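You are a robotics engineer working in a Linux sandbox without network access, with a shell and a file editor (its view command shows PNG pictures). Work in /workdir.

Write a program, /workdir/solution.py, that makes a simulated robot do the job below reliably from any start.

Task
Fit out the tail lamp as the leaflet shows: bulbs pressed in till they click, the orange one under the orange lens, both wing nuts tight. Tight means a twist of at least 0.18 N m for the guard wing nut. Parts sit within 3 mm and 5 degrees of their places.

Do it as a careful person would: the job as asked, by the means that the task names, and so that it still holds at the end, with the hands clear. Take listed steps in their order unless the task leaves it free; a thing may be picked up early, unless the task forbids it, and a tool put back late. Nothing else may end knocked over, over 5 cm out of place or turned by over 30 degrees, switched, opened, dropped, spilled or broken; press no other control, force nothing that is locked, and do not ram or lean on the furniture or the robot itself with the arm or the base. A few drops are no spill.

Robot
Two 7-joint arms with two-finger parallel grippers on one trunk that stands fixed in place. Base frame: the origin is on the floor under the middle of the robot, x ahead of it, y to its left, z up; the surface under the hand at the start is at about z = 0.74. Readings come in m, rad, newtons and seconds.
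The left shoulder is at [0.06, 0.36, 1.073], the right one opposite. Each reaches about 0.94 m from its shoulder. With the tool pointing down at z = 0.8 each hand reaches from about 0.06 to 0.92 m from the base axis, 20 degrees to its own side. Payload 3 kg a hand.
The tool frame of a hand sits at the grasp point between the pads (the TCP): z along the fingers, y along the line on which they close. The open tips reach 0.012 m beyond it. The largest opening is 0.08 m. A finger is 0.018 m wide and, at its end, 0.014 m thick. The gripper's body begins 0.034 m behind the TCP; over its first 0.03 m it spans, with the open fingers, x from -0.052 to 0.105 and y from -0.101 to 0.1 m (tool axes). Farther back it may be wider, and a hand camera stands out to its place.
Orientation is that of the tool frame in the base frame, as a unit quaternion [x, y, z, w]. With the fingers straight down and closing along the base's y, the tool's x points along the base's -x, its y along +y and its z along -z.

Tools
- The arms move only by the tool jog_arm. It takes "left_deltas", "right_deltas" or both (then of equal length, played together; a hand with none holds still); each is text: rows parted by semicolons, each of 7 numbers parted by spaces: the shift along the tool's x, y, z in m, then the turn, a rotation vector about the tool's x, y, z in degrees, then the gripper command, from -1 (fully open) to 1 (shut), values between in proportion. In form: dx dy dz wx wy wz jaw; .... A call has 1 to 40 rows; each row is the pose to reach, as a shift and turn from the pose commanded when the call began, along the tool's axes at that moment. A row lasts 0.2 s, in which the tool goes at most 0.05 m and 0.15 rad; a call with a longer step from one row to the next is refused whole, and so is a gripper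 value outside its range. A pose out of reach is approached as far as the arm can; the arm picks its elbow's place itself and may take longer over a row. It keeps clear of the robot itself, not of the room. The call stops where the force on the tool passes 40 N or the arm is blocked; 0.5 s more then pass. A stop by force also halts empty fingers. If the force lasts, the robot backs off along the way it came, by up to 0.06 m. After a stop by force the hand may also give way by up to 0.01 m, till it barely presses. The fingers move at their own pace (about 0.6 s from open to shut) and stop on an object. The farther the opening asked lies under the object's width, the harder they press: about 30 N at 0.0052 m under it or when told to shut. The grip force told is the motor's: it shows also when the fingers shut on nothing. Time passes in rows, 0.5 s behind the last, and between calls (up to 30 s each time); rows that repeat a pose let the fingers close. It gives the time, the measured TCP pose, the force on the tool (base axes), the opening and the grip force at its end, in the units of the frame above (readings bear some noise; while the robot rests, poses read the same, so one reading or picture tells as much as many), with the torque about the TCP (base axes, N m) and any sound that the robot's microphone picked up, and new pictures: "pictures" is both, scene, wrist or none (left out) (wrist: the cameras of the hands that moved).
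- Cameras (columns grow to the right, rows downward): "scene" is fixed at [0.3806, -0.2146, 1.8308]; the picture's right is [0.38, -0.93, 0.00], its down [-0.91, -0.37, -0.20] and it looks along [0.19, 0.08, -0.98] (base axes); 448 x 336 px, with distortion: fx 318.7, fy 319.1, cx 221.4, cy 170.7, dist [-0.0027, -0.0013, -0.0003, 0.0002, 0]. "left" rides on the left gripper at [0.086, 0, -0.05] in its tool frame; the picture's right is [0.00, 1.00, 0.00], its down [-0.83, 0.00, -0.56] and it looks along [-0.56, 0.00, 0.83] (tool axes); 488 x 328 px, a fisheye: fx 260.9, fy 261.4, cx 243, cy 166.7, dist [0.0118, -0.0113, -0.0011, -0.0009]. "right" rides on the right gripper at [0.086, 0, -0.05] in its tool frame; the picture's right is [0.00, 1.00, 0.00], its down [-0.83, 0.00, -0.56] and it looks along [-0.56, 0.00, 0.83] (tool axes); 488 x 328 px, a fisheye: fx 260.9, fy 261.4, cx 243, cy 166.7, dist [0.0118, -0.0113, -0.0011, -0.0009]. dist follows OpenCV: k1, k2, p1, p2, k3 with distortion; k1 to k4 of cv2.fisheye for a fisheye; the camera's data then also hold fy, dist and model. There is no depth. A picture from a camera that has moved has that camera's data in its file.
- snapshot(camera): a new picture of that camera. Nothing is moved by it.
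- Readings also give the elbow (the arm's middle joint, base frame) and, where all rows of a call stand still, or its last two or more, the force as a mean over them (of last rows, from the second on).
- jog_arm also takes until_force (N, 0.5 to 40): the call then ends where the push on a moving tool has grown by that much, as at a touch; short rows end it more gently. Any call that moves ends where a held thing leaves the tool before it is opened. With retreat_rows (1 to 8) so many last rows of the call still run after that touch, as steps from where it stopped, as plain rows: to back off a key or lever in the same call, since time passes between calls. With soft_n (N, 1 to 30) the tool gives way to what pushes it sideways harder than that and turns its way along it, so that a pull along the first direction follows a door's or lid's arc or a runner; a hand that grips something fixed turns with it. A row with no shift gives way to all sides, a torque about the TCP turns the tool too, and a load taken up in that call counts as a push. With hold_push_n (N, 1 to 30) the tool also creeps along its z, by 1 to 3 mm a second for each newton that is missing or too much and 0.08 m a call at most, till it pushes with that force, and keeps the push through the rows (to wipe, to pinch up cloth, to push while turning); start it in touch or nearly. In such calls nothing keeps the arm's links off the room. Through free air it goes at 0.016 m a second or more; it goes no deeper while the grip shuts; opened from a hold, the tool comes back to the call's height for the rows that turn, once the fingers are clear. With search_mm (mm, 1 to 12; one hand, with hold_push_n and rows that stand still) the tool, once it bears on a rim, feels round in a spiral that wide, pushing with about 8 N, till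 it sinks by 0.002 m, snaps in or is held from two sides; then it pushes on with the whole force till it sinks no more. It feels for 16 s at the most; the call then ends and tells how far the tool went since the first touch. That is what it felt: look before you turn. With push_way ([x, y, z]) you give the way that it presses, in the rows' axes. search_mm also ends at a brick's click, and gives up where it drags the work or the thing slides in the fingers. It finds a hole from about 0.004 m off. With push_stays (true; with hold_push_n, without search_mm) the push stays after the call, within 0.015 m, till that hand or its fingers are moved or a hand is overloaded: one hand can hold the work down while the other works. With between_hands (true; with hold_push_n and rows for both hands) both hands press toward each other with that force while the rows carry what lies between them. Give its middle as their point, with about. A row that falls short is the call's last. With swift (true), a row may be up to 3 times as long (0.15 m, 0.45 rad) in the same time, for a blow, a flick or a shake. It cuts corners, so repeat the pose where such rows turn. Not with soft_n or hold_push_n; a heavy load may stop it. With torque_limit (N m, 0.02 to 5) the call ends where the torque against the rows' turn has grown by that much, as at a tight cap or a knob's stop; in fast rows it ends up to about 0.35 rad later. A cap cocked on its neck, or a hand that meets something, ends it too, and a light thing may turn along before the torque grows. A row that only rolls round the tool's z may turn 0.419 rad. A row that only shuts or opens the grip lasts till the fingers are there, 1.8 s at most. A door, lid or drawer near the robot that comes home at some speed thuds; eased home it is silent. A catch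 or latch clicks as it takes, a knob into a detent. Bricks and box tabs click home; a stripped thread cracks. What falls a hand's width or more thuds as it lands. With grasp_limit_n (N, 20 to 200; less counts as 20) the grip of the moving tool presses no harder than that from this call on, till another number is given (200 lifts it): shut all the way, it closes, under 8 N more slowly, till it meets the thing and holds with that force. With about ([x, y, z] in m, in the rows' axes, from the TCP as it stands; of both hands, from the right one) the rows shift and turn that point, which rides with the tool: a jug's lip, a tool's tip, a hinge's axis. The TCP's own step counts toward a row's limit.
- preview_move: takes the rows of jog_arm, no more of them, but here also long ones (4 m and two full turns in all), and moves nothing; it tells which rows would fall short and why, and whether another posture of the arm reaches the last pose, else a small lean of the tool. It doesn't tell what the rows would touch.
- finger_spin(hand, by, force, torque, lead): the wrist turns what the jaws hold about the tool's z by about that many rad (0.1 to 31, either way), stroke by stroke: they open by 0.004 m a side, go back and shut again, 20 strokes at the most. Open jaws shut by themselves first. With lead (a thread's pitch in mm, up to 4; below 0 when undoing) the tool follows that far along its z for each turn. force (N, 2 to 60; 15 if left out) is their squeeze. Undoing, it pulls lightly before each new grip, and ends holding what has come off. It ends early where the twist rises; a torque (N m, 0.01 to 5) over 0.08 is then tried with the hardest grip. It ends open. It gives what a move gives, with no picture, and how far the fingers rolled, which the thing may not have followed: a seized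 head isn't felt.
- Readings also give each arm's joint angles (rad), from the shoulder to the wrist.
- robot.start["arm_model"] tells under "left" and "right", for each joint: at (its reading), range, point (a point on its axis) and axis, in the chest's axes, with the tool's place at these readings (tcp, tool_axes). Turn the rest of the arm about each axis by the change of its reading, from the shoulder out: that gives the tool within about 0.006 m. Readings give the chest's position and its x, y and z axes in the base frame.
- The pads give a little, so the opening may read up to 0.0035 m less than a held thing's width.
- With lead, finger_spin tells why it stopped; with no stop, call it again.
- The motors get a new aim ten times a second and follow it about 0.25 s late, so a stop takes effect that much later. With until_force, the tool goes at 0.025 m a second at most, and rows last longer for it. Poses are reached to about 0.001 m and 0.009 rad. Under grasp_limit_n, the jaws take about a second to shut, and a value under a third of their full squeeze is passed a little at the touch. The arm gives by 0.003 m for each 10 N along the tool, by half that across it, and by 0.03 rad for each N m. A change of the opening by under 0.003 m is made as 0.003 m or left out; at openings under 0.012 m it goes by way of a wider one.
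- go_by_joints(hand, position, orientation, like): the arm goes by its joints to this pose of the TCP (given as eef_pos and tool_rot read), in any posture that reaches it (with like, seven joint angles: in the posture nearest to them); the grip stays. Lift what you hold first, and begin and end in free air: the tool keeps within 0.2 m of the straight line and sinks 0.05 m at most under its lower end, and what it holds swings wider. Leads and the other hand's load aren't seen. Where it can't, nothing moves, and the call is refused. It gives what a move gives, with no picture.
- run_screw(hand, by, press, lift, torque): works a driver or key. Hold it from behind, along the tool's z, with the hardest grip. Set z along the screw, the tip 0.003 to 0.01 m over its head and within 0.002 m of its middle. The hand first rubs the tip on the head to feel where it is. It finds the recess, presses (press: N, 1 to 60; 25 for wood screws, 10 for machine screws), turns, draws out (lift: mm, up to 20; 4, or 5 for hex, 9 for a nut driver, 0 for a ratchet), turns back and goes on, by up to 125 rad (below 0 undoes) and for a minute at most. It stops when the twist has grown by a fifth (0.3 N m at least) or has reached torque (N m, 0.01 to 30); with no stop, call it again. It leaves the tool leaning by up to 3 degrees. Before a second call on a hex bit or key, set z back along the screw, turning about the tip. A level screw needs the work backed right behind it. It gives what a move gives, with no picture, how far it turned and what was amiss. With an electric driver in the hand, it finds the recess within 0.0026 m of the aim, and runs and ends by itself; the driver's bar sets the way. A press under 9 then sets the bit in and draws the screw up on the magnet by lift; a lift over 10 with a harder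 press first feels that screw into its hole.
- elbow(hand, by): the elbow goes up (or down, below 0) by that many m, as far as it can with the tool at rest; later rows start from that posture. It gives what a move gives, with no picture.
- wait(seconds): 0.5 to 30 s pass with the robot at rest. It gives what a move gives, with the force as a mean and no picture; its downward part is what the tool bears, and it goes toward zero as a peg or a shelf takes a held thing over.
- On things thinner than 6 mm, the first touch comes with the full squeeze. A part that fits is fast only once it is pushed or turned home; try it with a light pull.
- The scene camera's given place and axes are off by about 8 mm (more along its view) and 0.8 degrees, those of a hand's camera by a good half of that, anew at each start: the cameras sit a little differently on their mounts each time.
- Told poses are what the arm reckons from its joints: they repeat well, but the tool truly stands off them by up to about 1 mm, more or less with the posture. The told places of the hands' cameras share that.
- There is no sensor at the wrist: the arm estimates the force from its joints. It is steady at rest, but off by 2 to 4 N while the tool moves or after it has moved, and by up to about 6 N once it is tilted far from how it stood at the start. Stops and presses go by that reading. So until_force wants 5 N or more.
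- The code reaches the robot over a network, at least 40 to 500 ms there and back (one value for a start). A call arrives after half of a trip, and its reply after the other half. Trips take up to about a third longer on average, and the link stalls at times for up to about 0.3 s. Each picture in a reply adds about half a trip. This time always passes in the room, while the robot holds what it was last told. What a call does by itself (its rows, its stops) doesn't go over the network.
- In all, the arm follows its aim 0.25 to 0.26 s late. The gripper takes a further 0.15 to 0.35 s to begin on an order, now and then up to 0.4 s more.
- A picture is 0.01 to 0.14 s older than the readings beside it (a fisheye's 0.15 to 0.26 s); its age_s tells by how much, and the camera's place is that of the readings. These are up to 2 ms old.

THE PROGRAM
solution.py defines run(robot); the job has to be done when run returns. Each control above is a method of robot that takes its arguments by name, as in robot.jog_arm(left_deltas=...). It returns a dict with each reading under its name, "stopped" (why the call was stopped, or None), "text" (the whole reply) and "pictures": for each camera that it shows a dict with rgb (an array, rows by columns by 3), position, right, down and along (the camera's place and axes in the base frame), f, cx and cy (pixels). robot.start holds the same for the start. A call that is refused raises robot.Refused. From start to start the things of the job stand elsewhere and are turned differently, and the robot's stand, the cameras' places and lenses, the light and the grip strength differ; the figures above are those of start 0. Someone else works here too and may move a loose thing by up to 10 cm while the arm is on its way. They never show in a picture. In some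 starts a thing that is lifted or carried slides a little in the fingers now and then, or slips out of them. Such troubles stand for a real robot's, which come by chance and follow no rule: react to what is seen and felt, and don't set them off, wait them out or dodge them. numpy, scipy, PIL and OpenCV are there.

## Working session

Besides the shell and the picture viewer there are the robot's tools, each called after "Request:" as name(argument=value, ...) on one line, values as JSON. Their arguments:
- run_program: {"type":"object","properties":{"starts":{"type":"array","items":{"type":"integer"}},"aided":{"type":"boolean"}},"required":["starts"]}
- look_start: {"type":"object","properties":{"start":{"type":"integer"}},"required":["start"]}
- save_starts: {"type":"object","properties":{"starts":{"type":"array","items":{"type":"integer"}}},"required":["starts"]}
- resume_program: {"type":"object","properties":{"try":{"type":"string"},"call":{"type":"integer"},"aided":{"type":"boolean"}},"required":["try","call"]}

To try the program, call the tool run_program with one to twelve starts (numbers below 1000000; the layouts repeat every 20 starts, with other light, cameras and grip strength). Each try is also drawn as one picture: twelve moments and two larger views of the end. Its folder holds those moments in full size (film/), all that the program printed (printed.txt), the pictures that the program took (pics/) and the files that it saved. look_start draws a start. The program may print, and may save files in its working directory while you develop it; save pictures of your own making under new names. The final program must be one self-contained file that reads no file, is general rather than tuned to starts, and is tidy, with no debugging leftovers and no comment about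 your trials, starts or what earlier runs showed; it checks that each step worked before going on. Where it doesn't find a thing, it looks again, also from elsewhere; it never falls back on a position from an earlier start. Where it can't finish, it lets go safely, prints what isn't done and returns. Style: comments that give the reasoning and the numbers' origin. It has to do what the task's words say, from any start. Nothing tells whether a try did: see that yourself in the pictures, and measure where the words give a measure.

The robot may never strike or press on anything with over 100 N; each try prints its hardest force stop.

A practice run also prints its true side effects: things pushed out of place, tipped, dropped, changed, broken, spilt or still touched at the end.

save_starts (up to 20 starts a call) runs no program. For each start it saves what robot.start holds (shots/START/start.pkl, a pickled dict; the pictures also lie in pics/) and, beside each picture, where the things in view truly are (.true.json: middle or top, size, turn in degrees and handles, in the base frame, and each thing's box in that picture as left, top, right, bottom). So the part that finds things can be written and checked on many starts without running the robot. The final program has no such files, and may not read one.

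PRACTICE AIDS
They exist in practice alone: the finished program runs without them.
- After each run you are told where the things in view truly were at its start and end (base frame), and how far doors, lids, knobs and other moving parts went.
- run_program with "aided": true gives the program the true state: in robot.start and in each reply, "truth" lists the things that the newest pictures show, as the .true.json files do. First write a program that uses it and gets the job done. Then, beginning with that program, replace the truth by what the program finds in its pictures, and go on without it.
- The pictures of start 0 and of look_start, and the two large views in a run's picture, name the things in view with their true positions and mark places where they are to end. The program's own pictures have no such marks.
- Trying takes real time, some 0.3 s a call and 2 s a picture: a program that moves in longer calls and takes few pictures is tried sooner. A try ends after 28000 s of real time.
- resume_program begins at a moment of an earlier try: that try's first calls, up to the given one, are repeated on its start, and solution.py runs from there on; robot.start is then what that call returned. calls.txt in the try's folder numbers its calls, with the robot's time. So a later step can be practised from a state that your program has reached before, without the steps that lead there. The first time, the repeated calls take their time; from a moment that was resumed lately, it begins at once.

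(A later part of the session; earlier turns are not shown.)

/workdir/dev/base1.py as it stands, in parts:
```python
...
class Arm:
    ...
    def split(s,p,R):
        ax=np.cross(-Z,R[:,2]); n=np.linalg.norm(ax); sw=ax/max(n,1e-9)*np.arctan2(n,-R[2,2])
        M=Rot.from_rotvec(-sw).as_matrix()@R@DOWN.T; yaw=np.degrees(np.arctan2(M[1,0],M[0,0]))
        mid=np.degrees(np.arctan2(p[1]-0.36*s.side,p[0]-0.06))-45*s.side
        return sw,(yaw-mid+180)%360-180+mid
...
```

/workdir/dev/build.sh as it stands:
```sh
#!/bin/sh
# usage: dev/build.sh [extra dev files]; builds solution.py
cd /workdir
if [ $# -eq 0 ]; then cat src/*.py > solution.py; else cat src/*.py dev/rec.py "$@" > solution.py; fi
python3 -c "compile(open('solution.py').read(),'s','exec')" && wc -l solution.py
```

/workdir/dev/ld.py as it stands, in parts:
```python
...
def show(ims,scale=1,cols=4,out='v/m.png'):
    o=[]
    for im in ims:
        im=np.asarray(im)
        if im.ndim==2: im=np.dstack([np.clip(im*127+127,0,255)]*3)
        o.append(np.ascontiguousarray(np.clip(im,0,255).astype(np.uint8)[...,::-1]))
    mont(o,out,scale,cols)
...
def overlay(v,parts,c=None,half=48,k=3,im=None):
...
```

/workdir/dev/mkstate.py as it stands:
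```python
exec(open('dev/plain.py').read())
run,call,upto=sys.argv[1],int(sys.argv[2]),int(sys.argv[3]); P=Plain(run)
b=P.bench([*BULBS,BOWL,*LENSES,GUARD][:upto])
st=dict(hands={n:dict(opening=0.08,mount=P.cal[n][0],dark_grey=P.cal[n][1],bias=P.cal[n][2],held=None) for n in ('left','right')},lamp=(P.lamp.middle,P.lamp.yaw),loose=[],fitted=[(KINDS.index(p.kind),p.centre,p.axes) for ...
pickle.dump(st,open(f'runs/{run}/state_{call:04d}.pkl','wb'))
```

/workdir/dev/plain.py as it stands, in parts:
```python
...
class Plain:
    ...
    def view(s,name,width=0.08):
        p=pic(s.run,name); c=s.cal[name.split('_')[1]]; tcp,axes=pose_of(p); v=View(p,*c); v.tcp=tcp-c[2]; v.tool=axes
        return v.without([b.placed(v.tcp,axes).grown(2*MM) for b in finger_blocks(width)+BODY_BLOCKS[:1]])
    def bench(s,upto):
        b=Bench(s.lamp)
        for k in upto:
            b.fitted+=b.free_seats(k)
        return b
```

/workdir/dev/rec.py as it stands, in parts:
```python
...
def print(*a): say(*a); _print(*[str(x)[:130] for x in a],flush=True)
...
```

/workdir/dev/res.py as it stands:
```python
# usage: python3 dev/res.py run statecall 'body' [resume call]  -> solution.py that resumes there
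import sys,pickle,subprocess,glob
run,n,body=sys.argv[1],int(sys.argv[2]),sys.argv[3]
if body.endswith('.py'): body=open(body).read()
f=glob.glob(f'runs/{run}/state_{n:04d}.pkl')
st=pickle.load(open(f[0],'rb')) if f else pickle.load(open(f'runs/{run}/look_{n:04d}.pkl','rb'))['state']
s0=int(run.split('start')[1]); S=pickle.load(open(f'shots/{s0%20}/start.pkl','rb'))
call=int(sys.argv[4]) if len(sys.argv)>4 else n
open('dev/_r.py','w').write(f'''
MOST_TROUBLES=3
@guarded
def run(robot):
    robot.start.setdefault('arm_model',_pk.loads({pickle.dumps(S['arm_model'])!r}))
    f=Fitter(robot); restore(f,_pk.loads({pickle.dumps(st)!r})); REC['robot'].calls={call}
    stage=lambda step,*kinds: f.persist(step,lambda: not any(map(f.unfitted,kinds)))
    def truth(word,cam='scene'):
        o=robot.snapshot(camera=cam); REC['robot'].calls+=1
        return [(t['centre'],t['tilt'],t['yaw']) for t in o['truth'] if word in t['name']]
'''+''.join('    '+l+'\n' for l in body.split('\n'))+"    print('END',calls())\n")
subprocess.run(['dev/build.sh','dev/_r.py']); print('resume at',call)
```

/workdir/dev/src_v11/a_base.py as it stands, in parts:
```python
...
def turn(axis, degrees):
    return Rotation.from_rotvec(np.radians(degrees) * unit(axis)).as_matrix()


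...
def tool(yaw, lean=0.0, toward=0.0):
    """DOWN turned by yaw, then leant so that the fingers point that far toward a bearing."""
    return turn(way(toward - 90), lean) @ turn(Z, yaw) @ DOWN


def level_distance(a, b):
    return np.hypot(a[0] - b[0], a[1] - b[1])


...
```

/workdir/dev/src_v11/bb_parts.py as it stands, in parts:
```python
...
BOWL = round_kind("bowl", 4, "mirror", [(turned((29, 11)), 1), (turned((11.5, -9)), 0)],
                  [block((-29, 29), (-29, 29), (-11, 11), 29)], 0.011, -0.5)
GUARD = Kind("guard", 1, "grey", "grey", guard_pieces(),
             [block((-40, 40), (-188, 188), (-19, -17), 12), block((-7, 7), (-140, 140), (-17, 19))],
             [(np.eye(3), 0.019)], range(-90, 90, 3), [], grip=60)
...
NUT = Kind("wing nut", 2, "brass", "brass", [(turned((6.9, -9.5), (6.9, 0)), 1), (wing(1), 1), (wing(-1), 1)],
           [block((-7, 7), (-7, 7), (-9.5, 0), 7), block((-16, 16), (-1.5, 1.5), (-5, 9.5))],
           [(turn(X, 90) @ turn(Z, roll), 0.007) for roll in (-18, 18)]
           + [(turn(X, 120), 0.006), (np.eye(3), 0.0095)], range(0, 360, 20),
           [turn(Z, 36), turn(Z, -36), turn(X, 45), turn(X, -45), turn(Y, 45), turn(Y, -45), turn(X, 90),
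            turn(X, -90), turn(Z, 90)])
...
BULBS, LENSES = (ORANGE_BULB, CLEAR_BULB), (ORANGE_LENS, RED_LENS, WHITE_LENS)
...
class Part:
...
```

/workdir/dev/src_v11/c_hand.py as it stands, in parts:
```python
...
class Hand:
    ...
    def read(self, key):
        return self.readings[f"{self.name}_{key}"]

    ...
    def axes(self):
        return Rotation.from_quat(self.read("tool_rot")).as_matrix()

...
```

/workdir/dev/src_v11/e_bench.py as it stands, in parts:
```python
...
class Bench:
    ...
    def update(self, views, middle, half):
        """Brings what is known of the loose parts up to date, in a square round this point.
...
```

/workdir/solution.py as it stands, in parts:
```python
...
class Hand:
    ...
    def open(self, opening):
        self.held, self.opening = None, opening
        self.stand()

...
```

View /workdir/runs/048_start60/film.png

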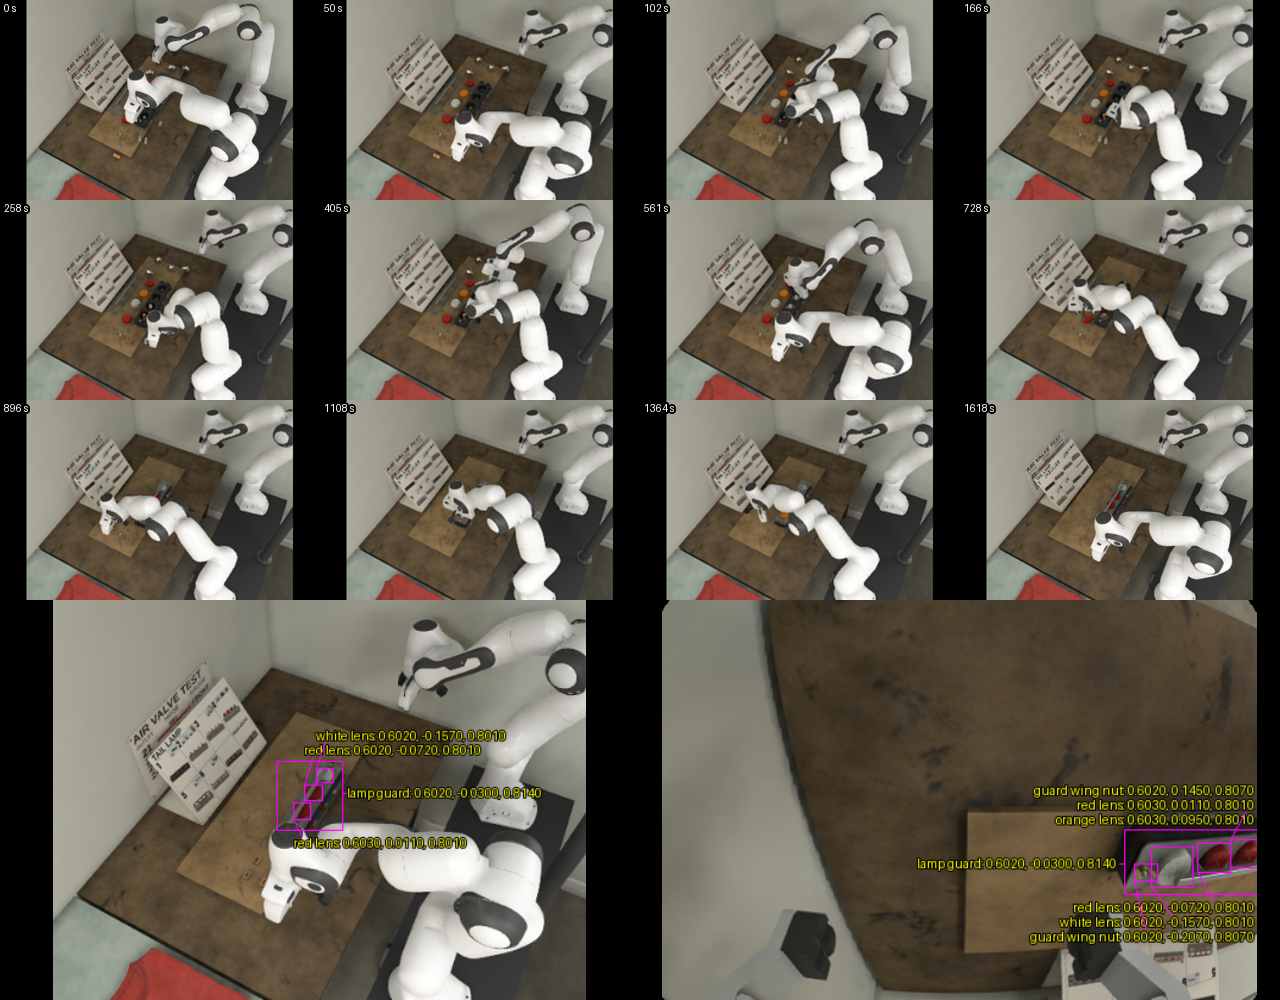

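```bash
cd /workdir; cp solution.py dev/solution_048.py; python3 - <<'E'
import os
run='runs/048_start60'
names=sorted((f[:-4] for f in os.listdir(run+'/pics') if f.endswith('.png') and not f.startswith('000')),key=lambda n:int(n.split('_')[0]))
calls=[l.split() for l in open(run+'/calls.txt')]
snaps=[c for c in calls if c[-1]=='snapshot']
m=dict(zip(names,snaps)); print(len(names),len(snaps))
for n in ('576_right','580_left','586_left','602_left','604_left','610_left','618_left'): print(n,m[n])
a=int(m['586_left'][0]); b=int(m['618_left'][0])
print('; '.join('%s %.1f %s'%(c[0],float(c[1])-float(p[1]),c[-1][:4]) for p,c in zip(calls[a-1:b],calls[a:b])))
E
```

```text
135 135
576_right ['522', '879.2', 's', 'snapshot']
580_left ['526', '887.5', 's', 'snapshot']
586_left ['531', '896.4', 's', 'snapshot']
602_left ['547', '924.4', 's', 'snapshot']
604_left ['549', '927.7', 's', 'snapshot']
610_left ['555', '937.7', 's', 'snapshot']
618_left ['562', '955.8', 's', 'snapshot']
532 3.6 jog_; 533 1.3 jog_; 534 1.3 jog_; 535 2.0 jog_; 536 3.9 go_b; 537 1.5 jog_; 538 1.1 jog_; 539 1.1 jog_; 540 1.1 jog_; 541 1.1 jog_; 542 2.5 jog_; 543 1.7 jog_; 544 1.3 jog_; 545 1.9 jog_; 546 2.4 go_b; 547 0.2 snap; 548 3.1 go_b; 549 0.2 snap; 550 2.0 jog_; 551 4.5 go_b; 552 1.1 jog_; 553 1.1 jog_; 554 1.1 jog_; 555 0.2 snap; 556 3.7 jog_; 557 5.6 jog_; 558 1.6 jog_; 559 1.3 jog_; 560 2.1 jog_; 561 3.7 go_b; 562 0.1 snap
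```

```bash
cd /workdir; python3 dev/mkstate.py 048_start60 557 7; python3 dev/res.py 048_start60 557 "s=robot.start; say(s.get('stopped'),s['left_eef_pos'],s['left_contact_force'],s['left_gripper_width'],f.left.axes[:,2],f.left.axes[:,1]); say(truth('wing nut','left'))"; cat > t61.py <<'E'
exec(open('dev/plain.py').read())
P=Plain('048_start60'); b=P.bench([*BULBS,BOWL,*LENSES,GUARD]); c=np.array([0.73,0.127,0.759])
b.loose=[Part(NUT,c,turn(X,90))]; vs=[P.view(n) for n in ('602_left','604_left')]; b.update(vs,c,0.05)
n=[p for p in b.loose if level_distance(p.centre,c)<0.03]; print([(p.centre,p.tilt,p.match,p.axes[2]) for p in n])
v=P.view('610_left',0.03); print(v.tcp,v.tool[:,2],v.tool[:,1])
show([overlay(x,n,c,70,3) for x in vs+[v,P.view('635_left')]],1,4)
E
python3 t61.py
```

```text
1928 solution.py
resume at 557
[(array([0.723, 0.133, 0.759]), np.float64(90.0), np.float64(0.9114737120425362), array([ 0.335,  0.942, -0.   ]))]
[0.729 0.147 0.805] [-0.111 -0.288 -0.951] [ 0.936 -0.352 -0.003]
```

Request:
resume_program(try="048_start60", call=557, aided=true)

```text
start 60: the program ran to its end; ended at 947 s after 1 calls; force stops 0; side effects: lamp nut1 is still touched; picture: runs/049_start60/film.png
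truly, at the start (base frame, m): lamp guard middle [0.82, -0.03, 0.771], turned -90.0 degrees; reflector bowl middle [0.64, -0.378, 0.763], turned 157.0 degrees; orange lens middle [0.703, -0.076, 0.767], turned -7.0 degrees; reflector bowl middle [0.543, -0.421, 0.761], turned -39.0 degrees; red lens middle [0.703, 0.155, 0.767], turned 168.0 degrees; reflector bowl middle [0.759, -0.262, 0.763], turned 90.0 degrees; red lens middle [0.715, -0.18, 0.767], turned -90.0 degrees; reflector bowl middle [0.764, -0.407, 0.763], turned 115.0 degrees; white lens middle [0.715, 0.02, 0.767], turned -90.0 degrees; orange bulb middle [0.624, 0.402, 0.75], turned 88.0 degrees; clear bulb middle [0.496, 0.086, 0.75], turned -85.0 degrees; clear bulb middle [0.557, 0.239, 0.762], turned -154.0 degrees; clear bulb middle [0.519, 0.232, 0.75], turned 114.0 degrees; guard wing nut middle [0.686, 0.269, 0.759], turned 113.0 degrees; guard wing nut middle [0.732, 0.249, 0.759], turned 8.0 degrees; tail lamp housing middle [0.599, -0.024, 0.782], turned -90.0 degrees
truly, at the end (base frame, m): lamp guard middle [0.603, -0.031, 0.814], turned -90.0 degrees; orange lens middle [0.603, 0.096, 0.801], turned -51.0 degrees; red lens middle [0.603, -0.073, 0.801], turned 158.0 degrees; red lens middle [0.603, 0.012, 0.801], turned -88.0 degrees; white lens middle [0.602, -0.156, 0.801], turned -89.0 degrees; guard wing nut middle [0.686, 0.269, 0.759], turned 113.0 degrees; guard wing nut middle [0.723, 0.132, 0.759], turned -106.0 degrees; tail lamp job board middle [0.705, -0.03, 0.751], turned -90.0 degrees; tail lamp housing middle [0.599, -0.025, 0.782], turned -90.0 degrees; tail lamp leaflet middle [0.985, -0.03, 0.873], turned -90.0 degrees
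END 558
```

```bash
cd /workdir; cut -c1-400 runs/049_start60/log.txt; cp dev/solution_048.py solution.py
```

```text
[  947    0] None [0.725, 0.1329, 0.767] [-2.0, 3.7, 2.9] 0.0156 [-0.1072 -0.2927 -0.9502] [ 0.9361 -0.3518  0.0028]
[  947    2] [([0.686, 0.269, 0.759], 90, 113.0), ([0.723, 0.132, 0.759], 91, -106.0)]
[  947    2] END 558
```

View /workdir/v/m.png

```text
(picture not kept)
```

```bash
cd /workdir; cmp solution.py runs/048_start60/solution.py && echo "clean build in place"; python3 - <<'E'
import os
run='runs/048_start60'
calls=[l.split() for l in open(run+'/calls.txt')]
out=[];prev=0
for c in calls:
    t=float(c[1]); k=c[-1]
    out.append(('\n[%s]'%c[0] if k=='snapshot' else ('g' if k[0]=='g' else '')+'%.1f'%(t-prev))); prev=t
s=' '.join(out)
print('\n'.join(l for l in s.split('\n') if len(l.split())>9))
E
grep -h -B3 -A1 "stopped:" runs/040_start5[02]/log.txt runs/040_start4*/log.txt | cut -c1-200 | head -30
```

```text
clean build in place
[46] 3.4 1.4 1.4 1.4 g3.5 1.5 g3.5 1.5 1.0 1.1 1.1 3.1 1.3 1.3 1.9 1.2 2.5 
[67] 1.5 g4.8 g5.6 3.8 1.4 2.3 0.9 0.9 0.8 0.9 0.9 0.9 0.9 0.9 1.3 1.5 g4.0 g2.5 
[92] 3.5 1.3 1.3 1.2 g4.0 1.3 g3.5 1.5 1.1 1.1 3.1 1.4 1.3 1.9 1.3 2.5 
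[112] 1.6 g4.7 g4.8 1.1 1.0 4.0 1.5 1.1 2.3 0.9 0.9 0.9 0.9 0.9 0.9 0.9 1.6 1.5 g3.0 g2.2 
[138] 3.4 1.1 1.2 g3.2 1.5 1.1 1.1 2.2 1.3 1.6 1.9 g2.1 
[156] 3.4 1.3 1.3 g3.2 1.1 1.5 g3.5 1.5 1.1 1.1 1.1 3.1 1.3 1.4 1.9 1.3 2.4 
[177] 1.4 g4.7 g4.4 4.0 1.5 1.1 2.3 0.9 0.9 0.8 0.9 0.9 0.9 0.8 0.9 1.3 1.5 g2.7 g2.1 
[202] 3.4 1.2 1.3 g2.6 1.1 1.2 1.1 1.1 3.0 1.2 1.3 2.0 g2.6 
[225] 3.4 1.3 1.3 g3.2 1.2 1.1 1.4 g3.5 1.5 3.1 1.2 1.3 1.9 1.3 2.5 
[244] 1.5 g4.6 g4.5 4.1 1.4 1.1 2.3 0.9 0.9 0.8 1.0 0.9 0.9 0.9 1.6 1.5 2.4 g1.7 1.4 
[340] 3.5 1.8 1.3 g4.4 2.5 1.3 1.5 1.8 g3.5 
[362] 1.4 g0.9 1.5 1.1 1.1 1.1 1.1 1.8 1.7 1.5 
[388] 1.3 g0.9 1.5 1.1 1.1 1.1 1.0 2.1 1.7 1.3 
[420] 1.3 g0.9 1.5 1.1 1.1 1.1 2.1 1.5 1.3 
[472] 1.3 g0.9 1.5 1.1 1.1 1.1 1.1 2.1 1.7 1.5 
[491] 3.5 1.2 1.4 g2.7 1.1 1.9 1.3 1.3 2.1 g2.3 
[531] 3.6 1.3 1.3 2.0 g3.9 1.5 1.1 1.1 1.1 1.1 2.5 1.7 1.3 1.9 g2.4 
[590] 4.2 1.3 1.3 g5.3 1.0 1.1 1.1 2.3 1.3 1.7 1.7 g2.7 
[608] 3.7 1.3 1.3 1.7 g3.5 1.7 1.1 1.1 1.5 g3.9 1.5 1.1 3.1 1.8 1.3 2.2 g4.2 1.2 g2.3 1.7 1.1 1.1 1.1 2.3 1.1 1.3 g3.3 1.7 g2.3 
[643] 3.4 1.3 1.3 1.5 g2.1 1.5 3.1 1.6 1.5 2.3 g0.9 
[657] 2.2 g2.6 1.3 2.0 1.4 2.1 1.7 2.9 1.7 1.3 3.5 1.7 3.0 1.6 1.4 2.7 1.3 2.8 1.9 1.5 2.7 1.7 2.9 1.9 1.7 2.7 1.5 2.9 1.9 1.2 2.8 1.2 2.9 1.9 1.5 2.6 1.3 2.9 1.9 1.5 2.7 1.3 2.9 1.8 1.6 2.9 1.8 2.8 1.9 1.5 1.3 1.5 1.3 1.3 1.3 1.3 1.3 1.6 3.0 1.9 1.3 1.3 1.3 1.2 1.5 1.3 1.3 1.3 2.0 2.9 1.9 1.5 1.3 1.2 1.3 1.4 1.2 1.3 1.3 1.3 2.8 2.2 1.4 1.3 1.3 1.3 1.4 1.3 1.3 1.3 1.6 2.9 1.9 1.4 1.3 1.3 1.5 1.3 1.3 1.8 1.8 1.5 1.6 g1.9 
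[771] 3.7 1.7 1.3 g2.9 2.3 1.3 1.4 2.0 g2.8 
[789] 3.7 1.2 1.4 1.6 g4.2 1.7 1.1 g4.1 1.5 1.1 1.1 3.1 1.3 1.2 2.3 g4.1 1.6 g2.7 2.1 2.4 1.3 1.5 1.5 g2.7 
[819] 3.5 1.3 1.3 1.4 g3.1 1.5 3.0 1.7 1.3 2.1 g2.1 
[833] 2.2 g3.4 1.5 1.4 2.0 1.3 2.7 1.7 3.0 1.9 1.3 3.4 1.5 2.9 1.9 1.5 2.7 1.5 3.1 1.9 1.2 3.5 2.0 2.9 1.9 1.3 2.6 1.6 2.9 1.9 1.4 2.8 1.0 2.9 1.9 1.4 2.7 1.7 2.9 1.9 1.3 2.6 1.3 2.9 1.9 1.5 2.6 1.3 3.1 1.8 1.5 1.3 1.4 1.3 1.4 1.3 1.2 1.3 2.1 2.8 2.0 1.7 1.3 1.3 1.3 1.2 1.3 1.3 1.3 1.6 2.9 1.9 1.5 1.3 1.3 1.3 1.3 1.3 1.3 1.3 1.7 2.8 2.0 1.4 1.3 1.2 1.8 1.6 1.3 1.6 g1.7 
[  471  581]     shut right 0.0573 25.2 z 0.7672 F [0.3, 0.4, 2.0]
[  478  589]     hold moved [0. 0. 0.] 0.0 deg bowl at [0.653  0.0455 0.8354] tilt 0 m0.87
[  484  596]     lowered right over 0.3 xy err [0.2 0.1] at [0.6529 0.0457 0.8043]
[  484  599]    stopped: stopped in row 1 (right hand): the force on the tool passed its limit at 40 N (the readings are from after the stop); the commanded pose is now the me call 289
[  486  602] == set_in bowl call 291
```

Request:
run_program(starts=[65,67,69,70,71,73])

```text
start 65: the program ran to its end; ended at 1652 s after 869 calls; force stops 1, the hardest at 40 N; side effects: none; picture: runs/050_start65/film.png
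truly, at the start (base frame, m): lamp guard middle [0.87, -0.03, 0.771], turned -90.0 degrees; reflector bowl middle [0.665, -0.279, 0.763], turned -7.0 degrees; orange lens middle [0.765, -0.08, 0.767], turned -90.0 degrees; reflector bowl middle [0.604, -0.364, 0.763], turned 26.0 degrees; red lens middle [0.758, 0.171, 0.767], turned -65.0 degrees; reflector bowl middle [0.817, -0.298, 0.763], turned 102.0 degrees; red lens middle [0.765, -0.18, 0.767], turned -90.0 degrees; reflector bowl middle [0.734, -0.411, 0.763], turned -139.0 degrees; white lens middle [0.765, 0.02, 0.767], turned -90.0 degrees; orange bulb middle [0.573, 0.225, 0.75], turned -79.0 degrees; clear bulb middle [0.64, 0.335, 0.762], turned -82.0 degrees; clear bulb middle [0.617, 0.265, 0.762], turned -151.0 degrees; clear bulb middle [0.714, 0.45, 0.75], turned 77.0 degrees; guard wing nut middle [0.841, 0.202, 0.759], turned -58.0 degrees; guard wing nut middle [0.895, 0.193, 0.759], turned -84.0 degrees; tail lamp housing middle [0.649, -0.025, 0.782], turned -90.0 degrees
truly, at the end (base frame, m): lamp guard middle [0.653, -0.03, 0.814], turned -90.0 degrees; orange lens middle [0.653, 0.095, 0.801], turned -115.0 degrees; red lens middle [0.653, -0.072, 0.801], turned -76.0 degrees; red lens middle [0.653, 0.012, 0.801], turned -86.0 degrees; white lens middle [0.652, -0.155, 0.801], turned -85.0 degrees; guard wing nut middle [0.653, 0.146, 0.807], turned 49.0 degrees; guard wing nut middle [0.652, -0.206, 0.807], turned 91.0 degrees
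The lamp is fitted out.

start 67: the program ran to its end; ended at 1521 s after 836 calls; force stops 0; side effects: none; picture: runs/050_start67/film.png
truly, at the start (base frame, m): lamp guard middle [0.82, 0.02, 0.771], turned -90.0 degrees; reflector bowl middle [0.505, -0.362, 0.751], turned -14.0 degrees; orange lens middle [0.715, -0.03, 0.767], turned -90.0 degrees; reflector bowl middle [0.594, -0.344, 0.763], turned -134.0 degrees; red lens middle [0.714, 0.183, 0.767], turned -27.0 degrees; reflector bowl middle [0.822, -0.22, 0.763], turned 65.0 degrees; red lens middle [0.715, -0.13, 0.767], turned -90.0 degrees; reflector bowl middle [0.775, -0.339, 0.763], turned -116.0 degrees; white lens middle [0.715, 0.07, 0.767], turned -90.0 degrees; orange bulb middle [0.548, 0.326, 0.762], turned 162.0 degrees; clear bulb middle [0.449, 0.347, 0.75], turned -161.0 degrees; clear bulb middle [0.515, 0.261, 0.75], turned -21.0 degrees; clear bulb middle [0.642, 0.387, 0.762], turned 115.0 degrees; guard wing nut middle [0.767, 0.365, 0.759], turned -3.0 degrees; guard wing nut middle [0.727, 0.315, 0.759], turned 11.0 degrees; tail lamp housing middle [0.599, 0.026, 0.782], turned -90.0 degrees
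truly, at the end (base frame, m): lamp guard middle [0.603, 0.02, 0.814], turned -90.0 degrees; orange lens middle [0.604, 0.147, 0.801], turned -120.0 degrees; red lens middle [0.603, 0.063, 0.801], turned -27.0 degrees; red lens middle [0.603, -0.021, 0.801], turned -81.0 degrees; white lens middle [0.603, -0.106, 0.801], turned -93.0 degrees; guard wing nut middle [0.604, 0.197, 0.807], turned -115.0 degrees; guard wing nut middle [0.603, -0.155, 0.807], turned 89.0 degrees
Trouble: the bowl is no longer where it was seen.
The lamp is fitted out.

start 69: the program ran to its end; ended at 1415 s after 877 calls; force stops 1, the hardest at 40 N; side effects: none; picture: runs/050_start69/film.png
truly, at the start (base frame, m): lamp guard middle [0.82, -0.08, 0.771], turned -90.0 degrees; reflector bowl middle [0.595, -0.33, 0.763], turned -90.0 degrees; orange lens middle [0.715, -0.13, 0.767], turned -90.0 degrees; reflector bowl middle [0.51, -0.357, 0.751], turned 34.0 degrees; red lens middle [0.715, 0.07, 0.767], turned -90.0 degrees; reflector bowl middle [0.733, -0.325, 0.763], turned -62.0 degrees; red lens middle [0.715, -0.23, 0.767], turned -90.0 degrees; reflector bowl middle [0.659, -0.44, 0.763], turned 49.0 degrees; white lens middle [0.715, -0.03, 0.767], turned -90.0 degrees; orange bulb middle [0.631, 0.296, 0.762], turned -156.0 degrees; clear bulb middle [0.498, 0.159, 0.75], turned -143.0 degrees; clear bulb middle [0.621, 0.22, 0.762], turned 166.0 degrees; clear bulb middle [0.493, 0.208, 0.75], turned 169.0 degrees; guard wing nut middle [0.776, 0.328, 0.75], turned -68.0 degrees; guard wing nut middle [0.713, 0.273, 0.759], turned 134.0 degrees; tail lamp housing middle [0.599, -0.074, 0.782], turned -90.0 degrees
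truly, at the end (base frame, m): lamp guard middle [0.604, -0.081, 0.814], turned -90.0 degrees; orange lens middle [0.605, 0.045, 0.801], turned -90.0 degrees; red lens middle [0.603, -0.123, 0.801], turned -96.0 degrees; red lens middle [0.604, -0.039, 0.801], turned -90.0 degrees; white lens middle [0.602, -0.206, 0.801], turned -68.0 degrees; guard wing nut middle [0.603, -0.256, 0.807], turned 88.0 degrees; guard wing nut middle [0.604, 0.096, 0.807], turned -122.0 degrees
The lamp is fitted out.

start 70: the program ran to its end; ended at 1382 s after 861 calls; force stops 0; side effects: none; picture: runs/050_start70/film.png
truly, at the start (base frame, m): lamp guard middle [0.82, -0.03, 0.771], turned -90.0 degrees; reflector bowl middle [0.493, -0.286, 0.751], turned 47.0 degrees; orange lens middle [0.715, -0.08, 0.767], turned -90.0 degrees; reflector bowl middle [0.595, -0.404, 0.763], turned 22.0 degrees; red lens middle [0.705, 0.134, 0.767], turned -6.0 degrees; reflector bowl middle [0.829, -0.275, 0.763], turned -19.0 degrees; red lens middle [0.711, -0.168, 0.767], turned 12.0 degrees; reflector bowl middle [0.748, -0.378, 0.763], turned -20.0 degrees; white lens middle [0.725, 0.034, 0.767], turned 163.0 degrees; orange bulb middle [0.653, 0.194, 0.762], turned -76.0 degrees; clear bulb middle [0.635, 0.318, 0.762], turned 161.0 degrees; clear bulb middle [0.535, 0.312, 0.757], turned 152.0 degrees; clear bulb middle [0.529, 0.226, 0.75], turned -76.0 degrees; guard wing nut middle [0.785, 0.208, 0.759], turned -50.0 degrees; guard wing nut middle [0.678, 0.348, 0.759], turned -116.0 degrees; tail lamp housing middle [0.599, -0.024, 0.782], turned -90.0 degrees
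truly, at the end (base frame, m): lamp guard middle [0.603, -0.029, 0.814], turned -90.0 degrees; orange lens middle [0.604, 0.096, 0.801], turned -120.0 degrees; red lens middle [0.603, -0.071, 0.801], turned -16.0 degrees; red lens middle [0.604, 0.013, 0.801], turned 11.0 degrees; white lens middle [0.603, -0.155, 0.801], turned 162.0 degrees; guard wing nut middle [0.604, 0.147, 0.807], turned -121.0 degrees; guard wing nut middle [0.603, -0.205, 0.807], turned 91.0 degrees
The lamp is fitted out.

start 71: the program ran to its end; ended at 1524 s after 890 calls; force stops 0; side effects: none; picture: runs/050_start71/film.png
truly, at the start (base frame, m): lamp guard middle [0.82, -0.03, 0.771], turned -90.0 degrees; reflector bowl middle [0.504, -0.402, 0.751], turned 152.0 degrees; orange lens middle [0.707, -0.064, 0.767], turned 92.0 degrees; reflector bowl middle [0.598, -0.419, 0.763], turned -143.0 degrees; red lens middle [0.72, 0.158, 0.767], turned -73.0 degrees; reflector bowl middle [0.765, -0.313, 0.763], turned 115.0 degrees; red lens middle [0.715, -0.18, 0.767], turned -90.0 degrees; reflector bowl middle [0.685, -0.368, 0.763], turned -90.0 degrees; white lens middle [0.715, 0.02, 0.767], turned -90.0 degrees; orange bulb middle [0.565, 0.342, 0.762], turned -108.0 degrees; clear bulb middle [0.516, 0.224, 0.75], turned -99.0 degrees; clear bulb middle [0.615, 0.358, 0.762], turned -4.0 degrees; clear bulb middle [0.507, 0.276, 0.75], turned 153.0 degrees; guard wing nut middle [0.815, 0.26, 0.759], turned -151.0 degrees; guard wing nut middle [0.69, 0.271, 0.759], turned -25.0 degrees; tail lamp housing middle [0.599, -0.024, 0.782], turned -90.0 degrees
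truly, at the end (base frame, m): lamp guard middle [0.603, -0.029, 0.814], turned -90.0 degrees; orange lens middle [0.603, 0.097, 0.801], turned 60.0 degrees; red lens middle [0.603, 0.013, 0.801], turned -75.0 degrees; red lens middle [0.603, -0.07, 0.801], turned -67.0 degrees; white lens middle [0.602, -0.155, 0.801], turned -93.0 degrees; guard wing nut middle [0.603, -0.205, 0.807], turned 91.0 degrees; guard wing nut middle [0.602, 0.147, 0.807], turned -120.0 degrees
Trouble: the bowl is no longer where it was seen.
Trouble: the orange lens is not seen in its seat.
The lamp is fitted out.

start 73: the program ran to its end; ended at 1608 s after 929 calls; force stops 0; side effects: none; picture: runs/050_start73/film.png
truly, at the start (base frame, m): lamp guard middle [0.87, 0.02, 0.771], turned -90.0 degrees; reflector bowl middle [0.7, -0.234, 0.763], turned -134.0 degrees; orange lens middle [0.765, -0.03, 0.767], turned -90.0 degrees; reflector bowl middle [0.598, -0.342, 0.763], turned 111.0 degrees; red lens middle [0.765, 0.17, 0.767], turned -90.0 degrees; reflector bowl middle [0.829, -0.263, 0.763], turned -171.0 degrees; red lens middle [0.765, -0.13, 0.767], turned -90.0 degrees; reflector bowl middle [0.768, -0.359, 0.763], turned 76.0 degrees; white lens middle [0.765, 0.07, 0.767], turned -90.0 degrees; orange bulb middle [0.566, 0.127, 0.75], turned -103.0 degrees; clear bulb middle [0.499, 0.233, 0.75], turned 35.0 degrees; clear bulb middle [0.559, 0.385, 0.75], turned -66.0 degrees; clear bulb middle [0.685, 0.407, 0.762], turned -151.0 degrees; guard wing nut middle [0.845, 0.371, 0.759], turned -47.0 degrees; guard wing nut middle [0.882, 0.314, 0.759], turned -146.0 degrees; tail lamp housing middle [0.649, 0.026, 0.782], turned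 -90.0 degrees
truly, at the end (base frame, m): lamp guard middle [0.653, 0.02, 0.814], turned -90.0 degrees; orange lens middle [0.652, 0.147, 0.801], turned -115.0 degrees; red lens middle [0.653, 0.062, 0.801], turned -95.0 degrees; red lens middle [0.653, -0.021, 0.801], turned -86.0 degrees; white lens middle [0.653, -0.105, 0.801], turned -98.0 degrees; guard wing nut middle [0.652, 0.197, 0.807], turned 66.0 degrees; guard wing nut middle [0.653, -0.155, 0.807], turned 90.0 degrees
Trouble: the bulb's blade can't be made out.
The lamp is fitted out.
```

```bash
cd /workdir && cmp solution.py runs/050_start73/solution.py && cmp solution.py dev/solution_048.py && cmp solution.py runs/048_start60/solution.py && echo same && wc -l solution.py && python3 -m py_compile solution.py && grep -nE "open\(|pickle|imwrite|\.save\(|truth|np\.load|json" solution.py; ls runs | tail -20; ls runs/048_start60; cat runs/048_start60/printed.txt
```

```text
same
1820 solution.py
732:    def open(self, opening):
1424:        hand.open(min(0.08, hand.width + spread))
1571:        left.open(left.width + 0.012)
1747:            hand.open(NUT_OPENING)
046_start53
046_start54
046_start55
046_start56
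046_start57
046_start58
047_start53
048_start59
048_start60
048_start61
048_start62
048_start63
048_start64
049_start60
050_start65
050_start67
050_start69
050_start70
050_start71
050_start73
calls.txt
film
film.png
pics
printed.txt
solution.py
state_0557.pkl
Trouble: the grip on the wing nut reads 15.6 mm.
The lamp is fitted out.
```

```bash
cd /workdir && wc -l runs/048_start60/calls.txt && cut -c1-200 runs/048_start60/calls.txt | head -30; cat dev/mkstate.py; cat dev/res.py; cat dev/build.sh; ls src dev
```

```text
928 runs/048_start60/calls.txt
1 1.6 s go_by_joints
2 3.9 s go_by_joints
3 4.1 s snapshot
4 5.3 s go_by_joints
5 7.6 s go_by_joints
6 7.7 s snapshot
7 11.3 s go_by_joints
8 11.5 s snapshot
9 14.8 s go_by_joints
10 15.0 s snapshot
11 17.5 s go_by_joints
12 17.7 s snapshot
13 21.8 s go_by_joints
14 25.2 s go_by_joints
15 25.4 s snapshot
16 28.2 s go_by_joints
17 28.4 s snapshot
18 31.7 s go_by_joints
19 31.9 s snapshot
20 34.5 s go_by_joints
21 34.7 s snapshot
22 37.5 s go_by_joints
23 37.7 s snapshot
24 39.9 s go_by_joints
25 40.1 s snapshot
26 41.6 s go_by_joints
27 41.8 s snapshot
28 44.3 s go_by_joints
29 44.5 s snapshot
30 46.9 s go_by_joints
exec(open('dev/plain.py').read())
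run,call,upto=sys.argv[1],int(sys.argv[2]),int(sys.argv[3]); P=Plain(run)
b=P.bench([*BULBS,BOWL,*LENSES,GUARD][:upto])
st=dict(hands={n:dict(opening=0.08,mount=P.cal[n][0],dark_grey=P.cal[n][1],bias=P.cal[n][2],held=None) for n in ('left','right')},lamp=(P.lamp.middle,P.lamp.yaw),loose=[],fitted=[(KINDS.index(p.kind),p.centre,p.axes) for p in b.fitted],rounds=0)
pickle.dump(st,open(f'runs/{run}/state_{call:04d}.pkl','wb'))
# usage: python3 dev/res.py run statecall 'body' [resume call]  -> solution.py that resumes there
import sys,pickle,subprocess,glob
run,n,body=sys.argv[1],int(sys.argv[2]),sys.argv[3]
if body.endswith('.py'): body=open(body).read()
f=glob.glob(f'runs/{run}/state_{n:04d}.pkl')
st=pickle.load(open(f[0],'rb')) if f else pickle.load(open(f'runs/{run}/look_{n:04d}.pkl','rb'))['state']
s0=int(run.split('start')[1]); S=pickle.load(open(f'shots/{s0%20}/start.pkl','rb'))
call=int(sys.argv[4]) if len(sys.argv)>4 else n
open('dev/_r.py','w').write(f'''
MOST_TROUBLES=3
@guarded
def run(robot):
    robot.start.setdefault('arm_model',_pk.loads({pickle.dumps(S['arm_model'])!r}))
    f=Fitter(robot); restore(f,_pk.loads({pickle.dumps(st)!r})); REC['robot'].calls={call}
    stage=lambda step,*kinds: f.persist(step,lambda: not any(map(f.unfitted,kinds)))
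    def truth(word,cam='scene'):
        o=robot.snapshot(camera=cam); REC['robot'].calls+=1
        return [(t['centre'],t['tilt'],t['yaw']) for t in o['truth'] if word in t['name']]
'''+''.join('    '+l+'\n' for l in body.split('\n'))+"    print('END',calls())\n")
subprocess.run(['dev/build.sh','dev/_r.py']); print('resume at',call)
#!/bin/sh
# usage: dev/build.sh [extra dev files]; builds solution.py
cd /workdir
if [ $# -eq 0 ]; then cat src/*.py > solution.py; else cat src/*.py dev/rec.py "$@" > solution.py; fi
python3 -c "compile(open('solution.py').read(),'s','exec')" && wc -l solution.py
dev:
_r.py
all.py
b_askew.py
b_bulb.py
b_guard.py
b_nut.py
base0.py
base1.py
brief.py
build.sh
bulbs.py
cam0.py
collect.py
drop.py
e1.py
e2.py
e3.py
e4.py
fault.py
full.py
ld.py
mkstate.py
plain.py
real.py
rec.py
res.py
solution_048.py
src_v1
src_v10
src_v11
src_v2
src_v3
src_v4
src_v5
src_v6
src_v7
src_v8
src_v9
sub.py

src:
a_base.py
ba_view.py
bb_parts.py
c_hand.py
d_lamp.py
e_bench.py
f_grasps.py
g_worker.py
h_steps.py
z_run.py
```

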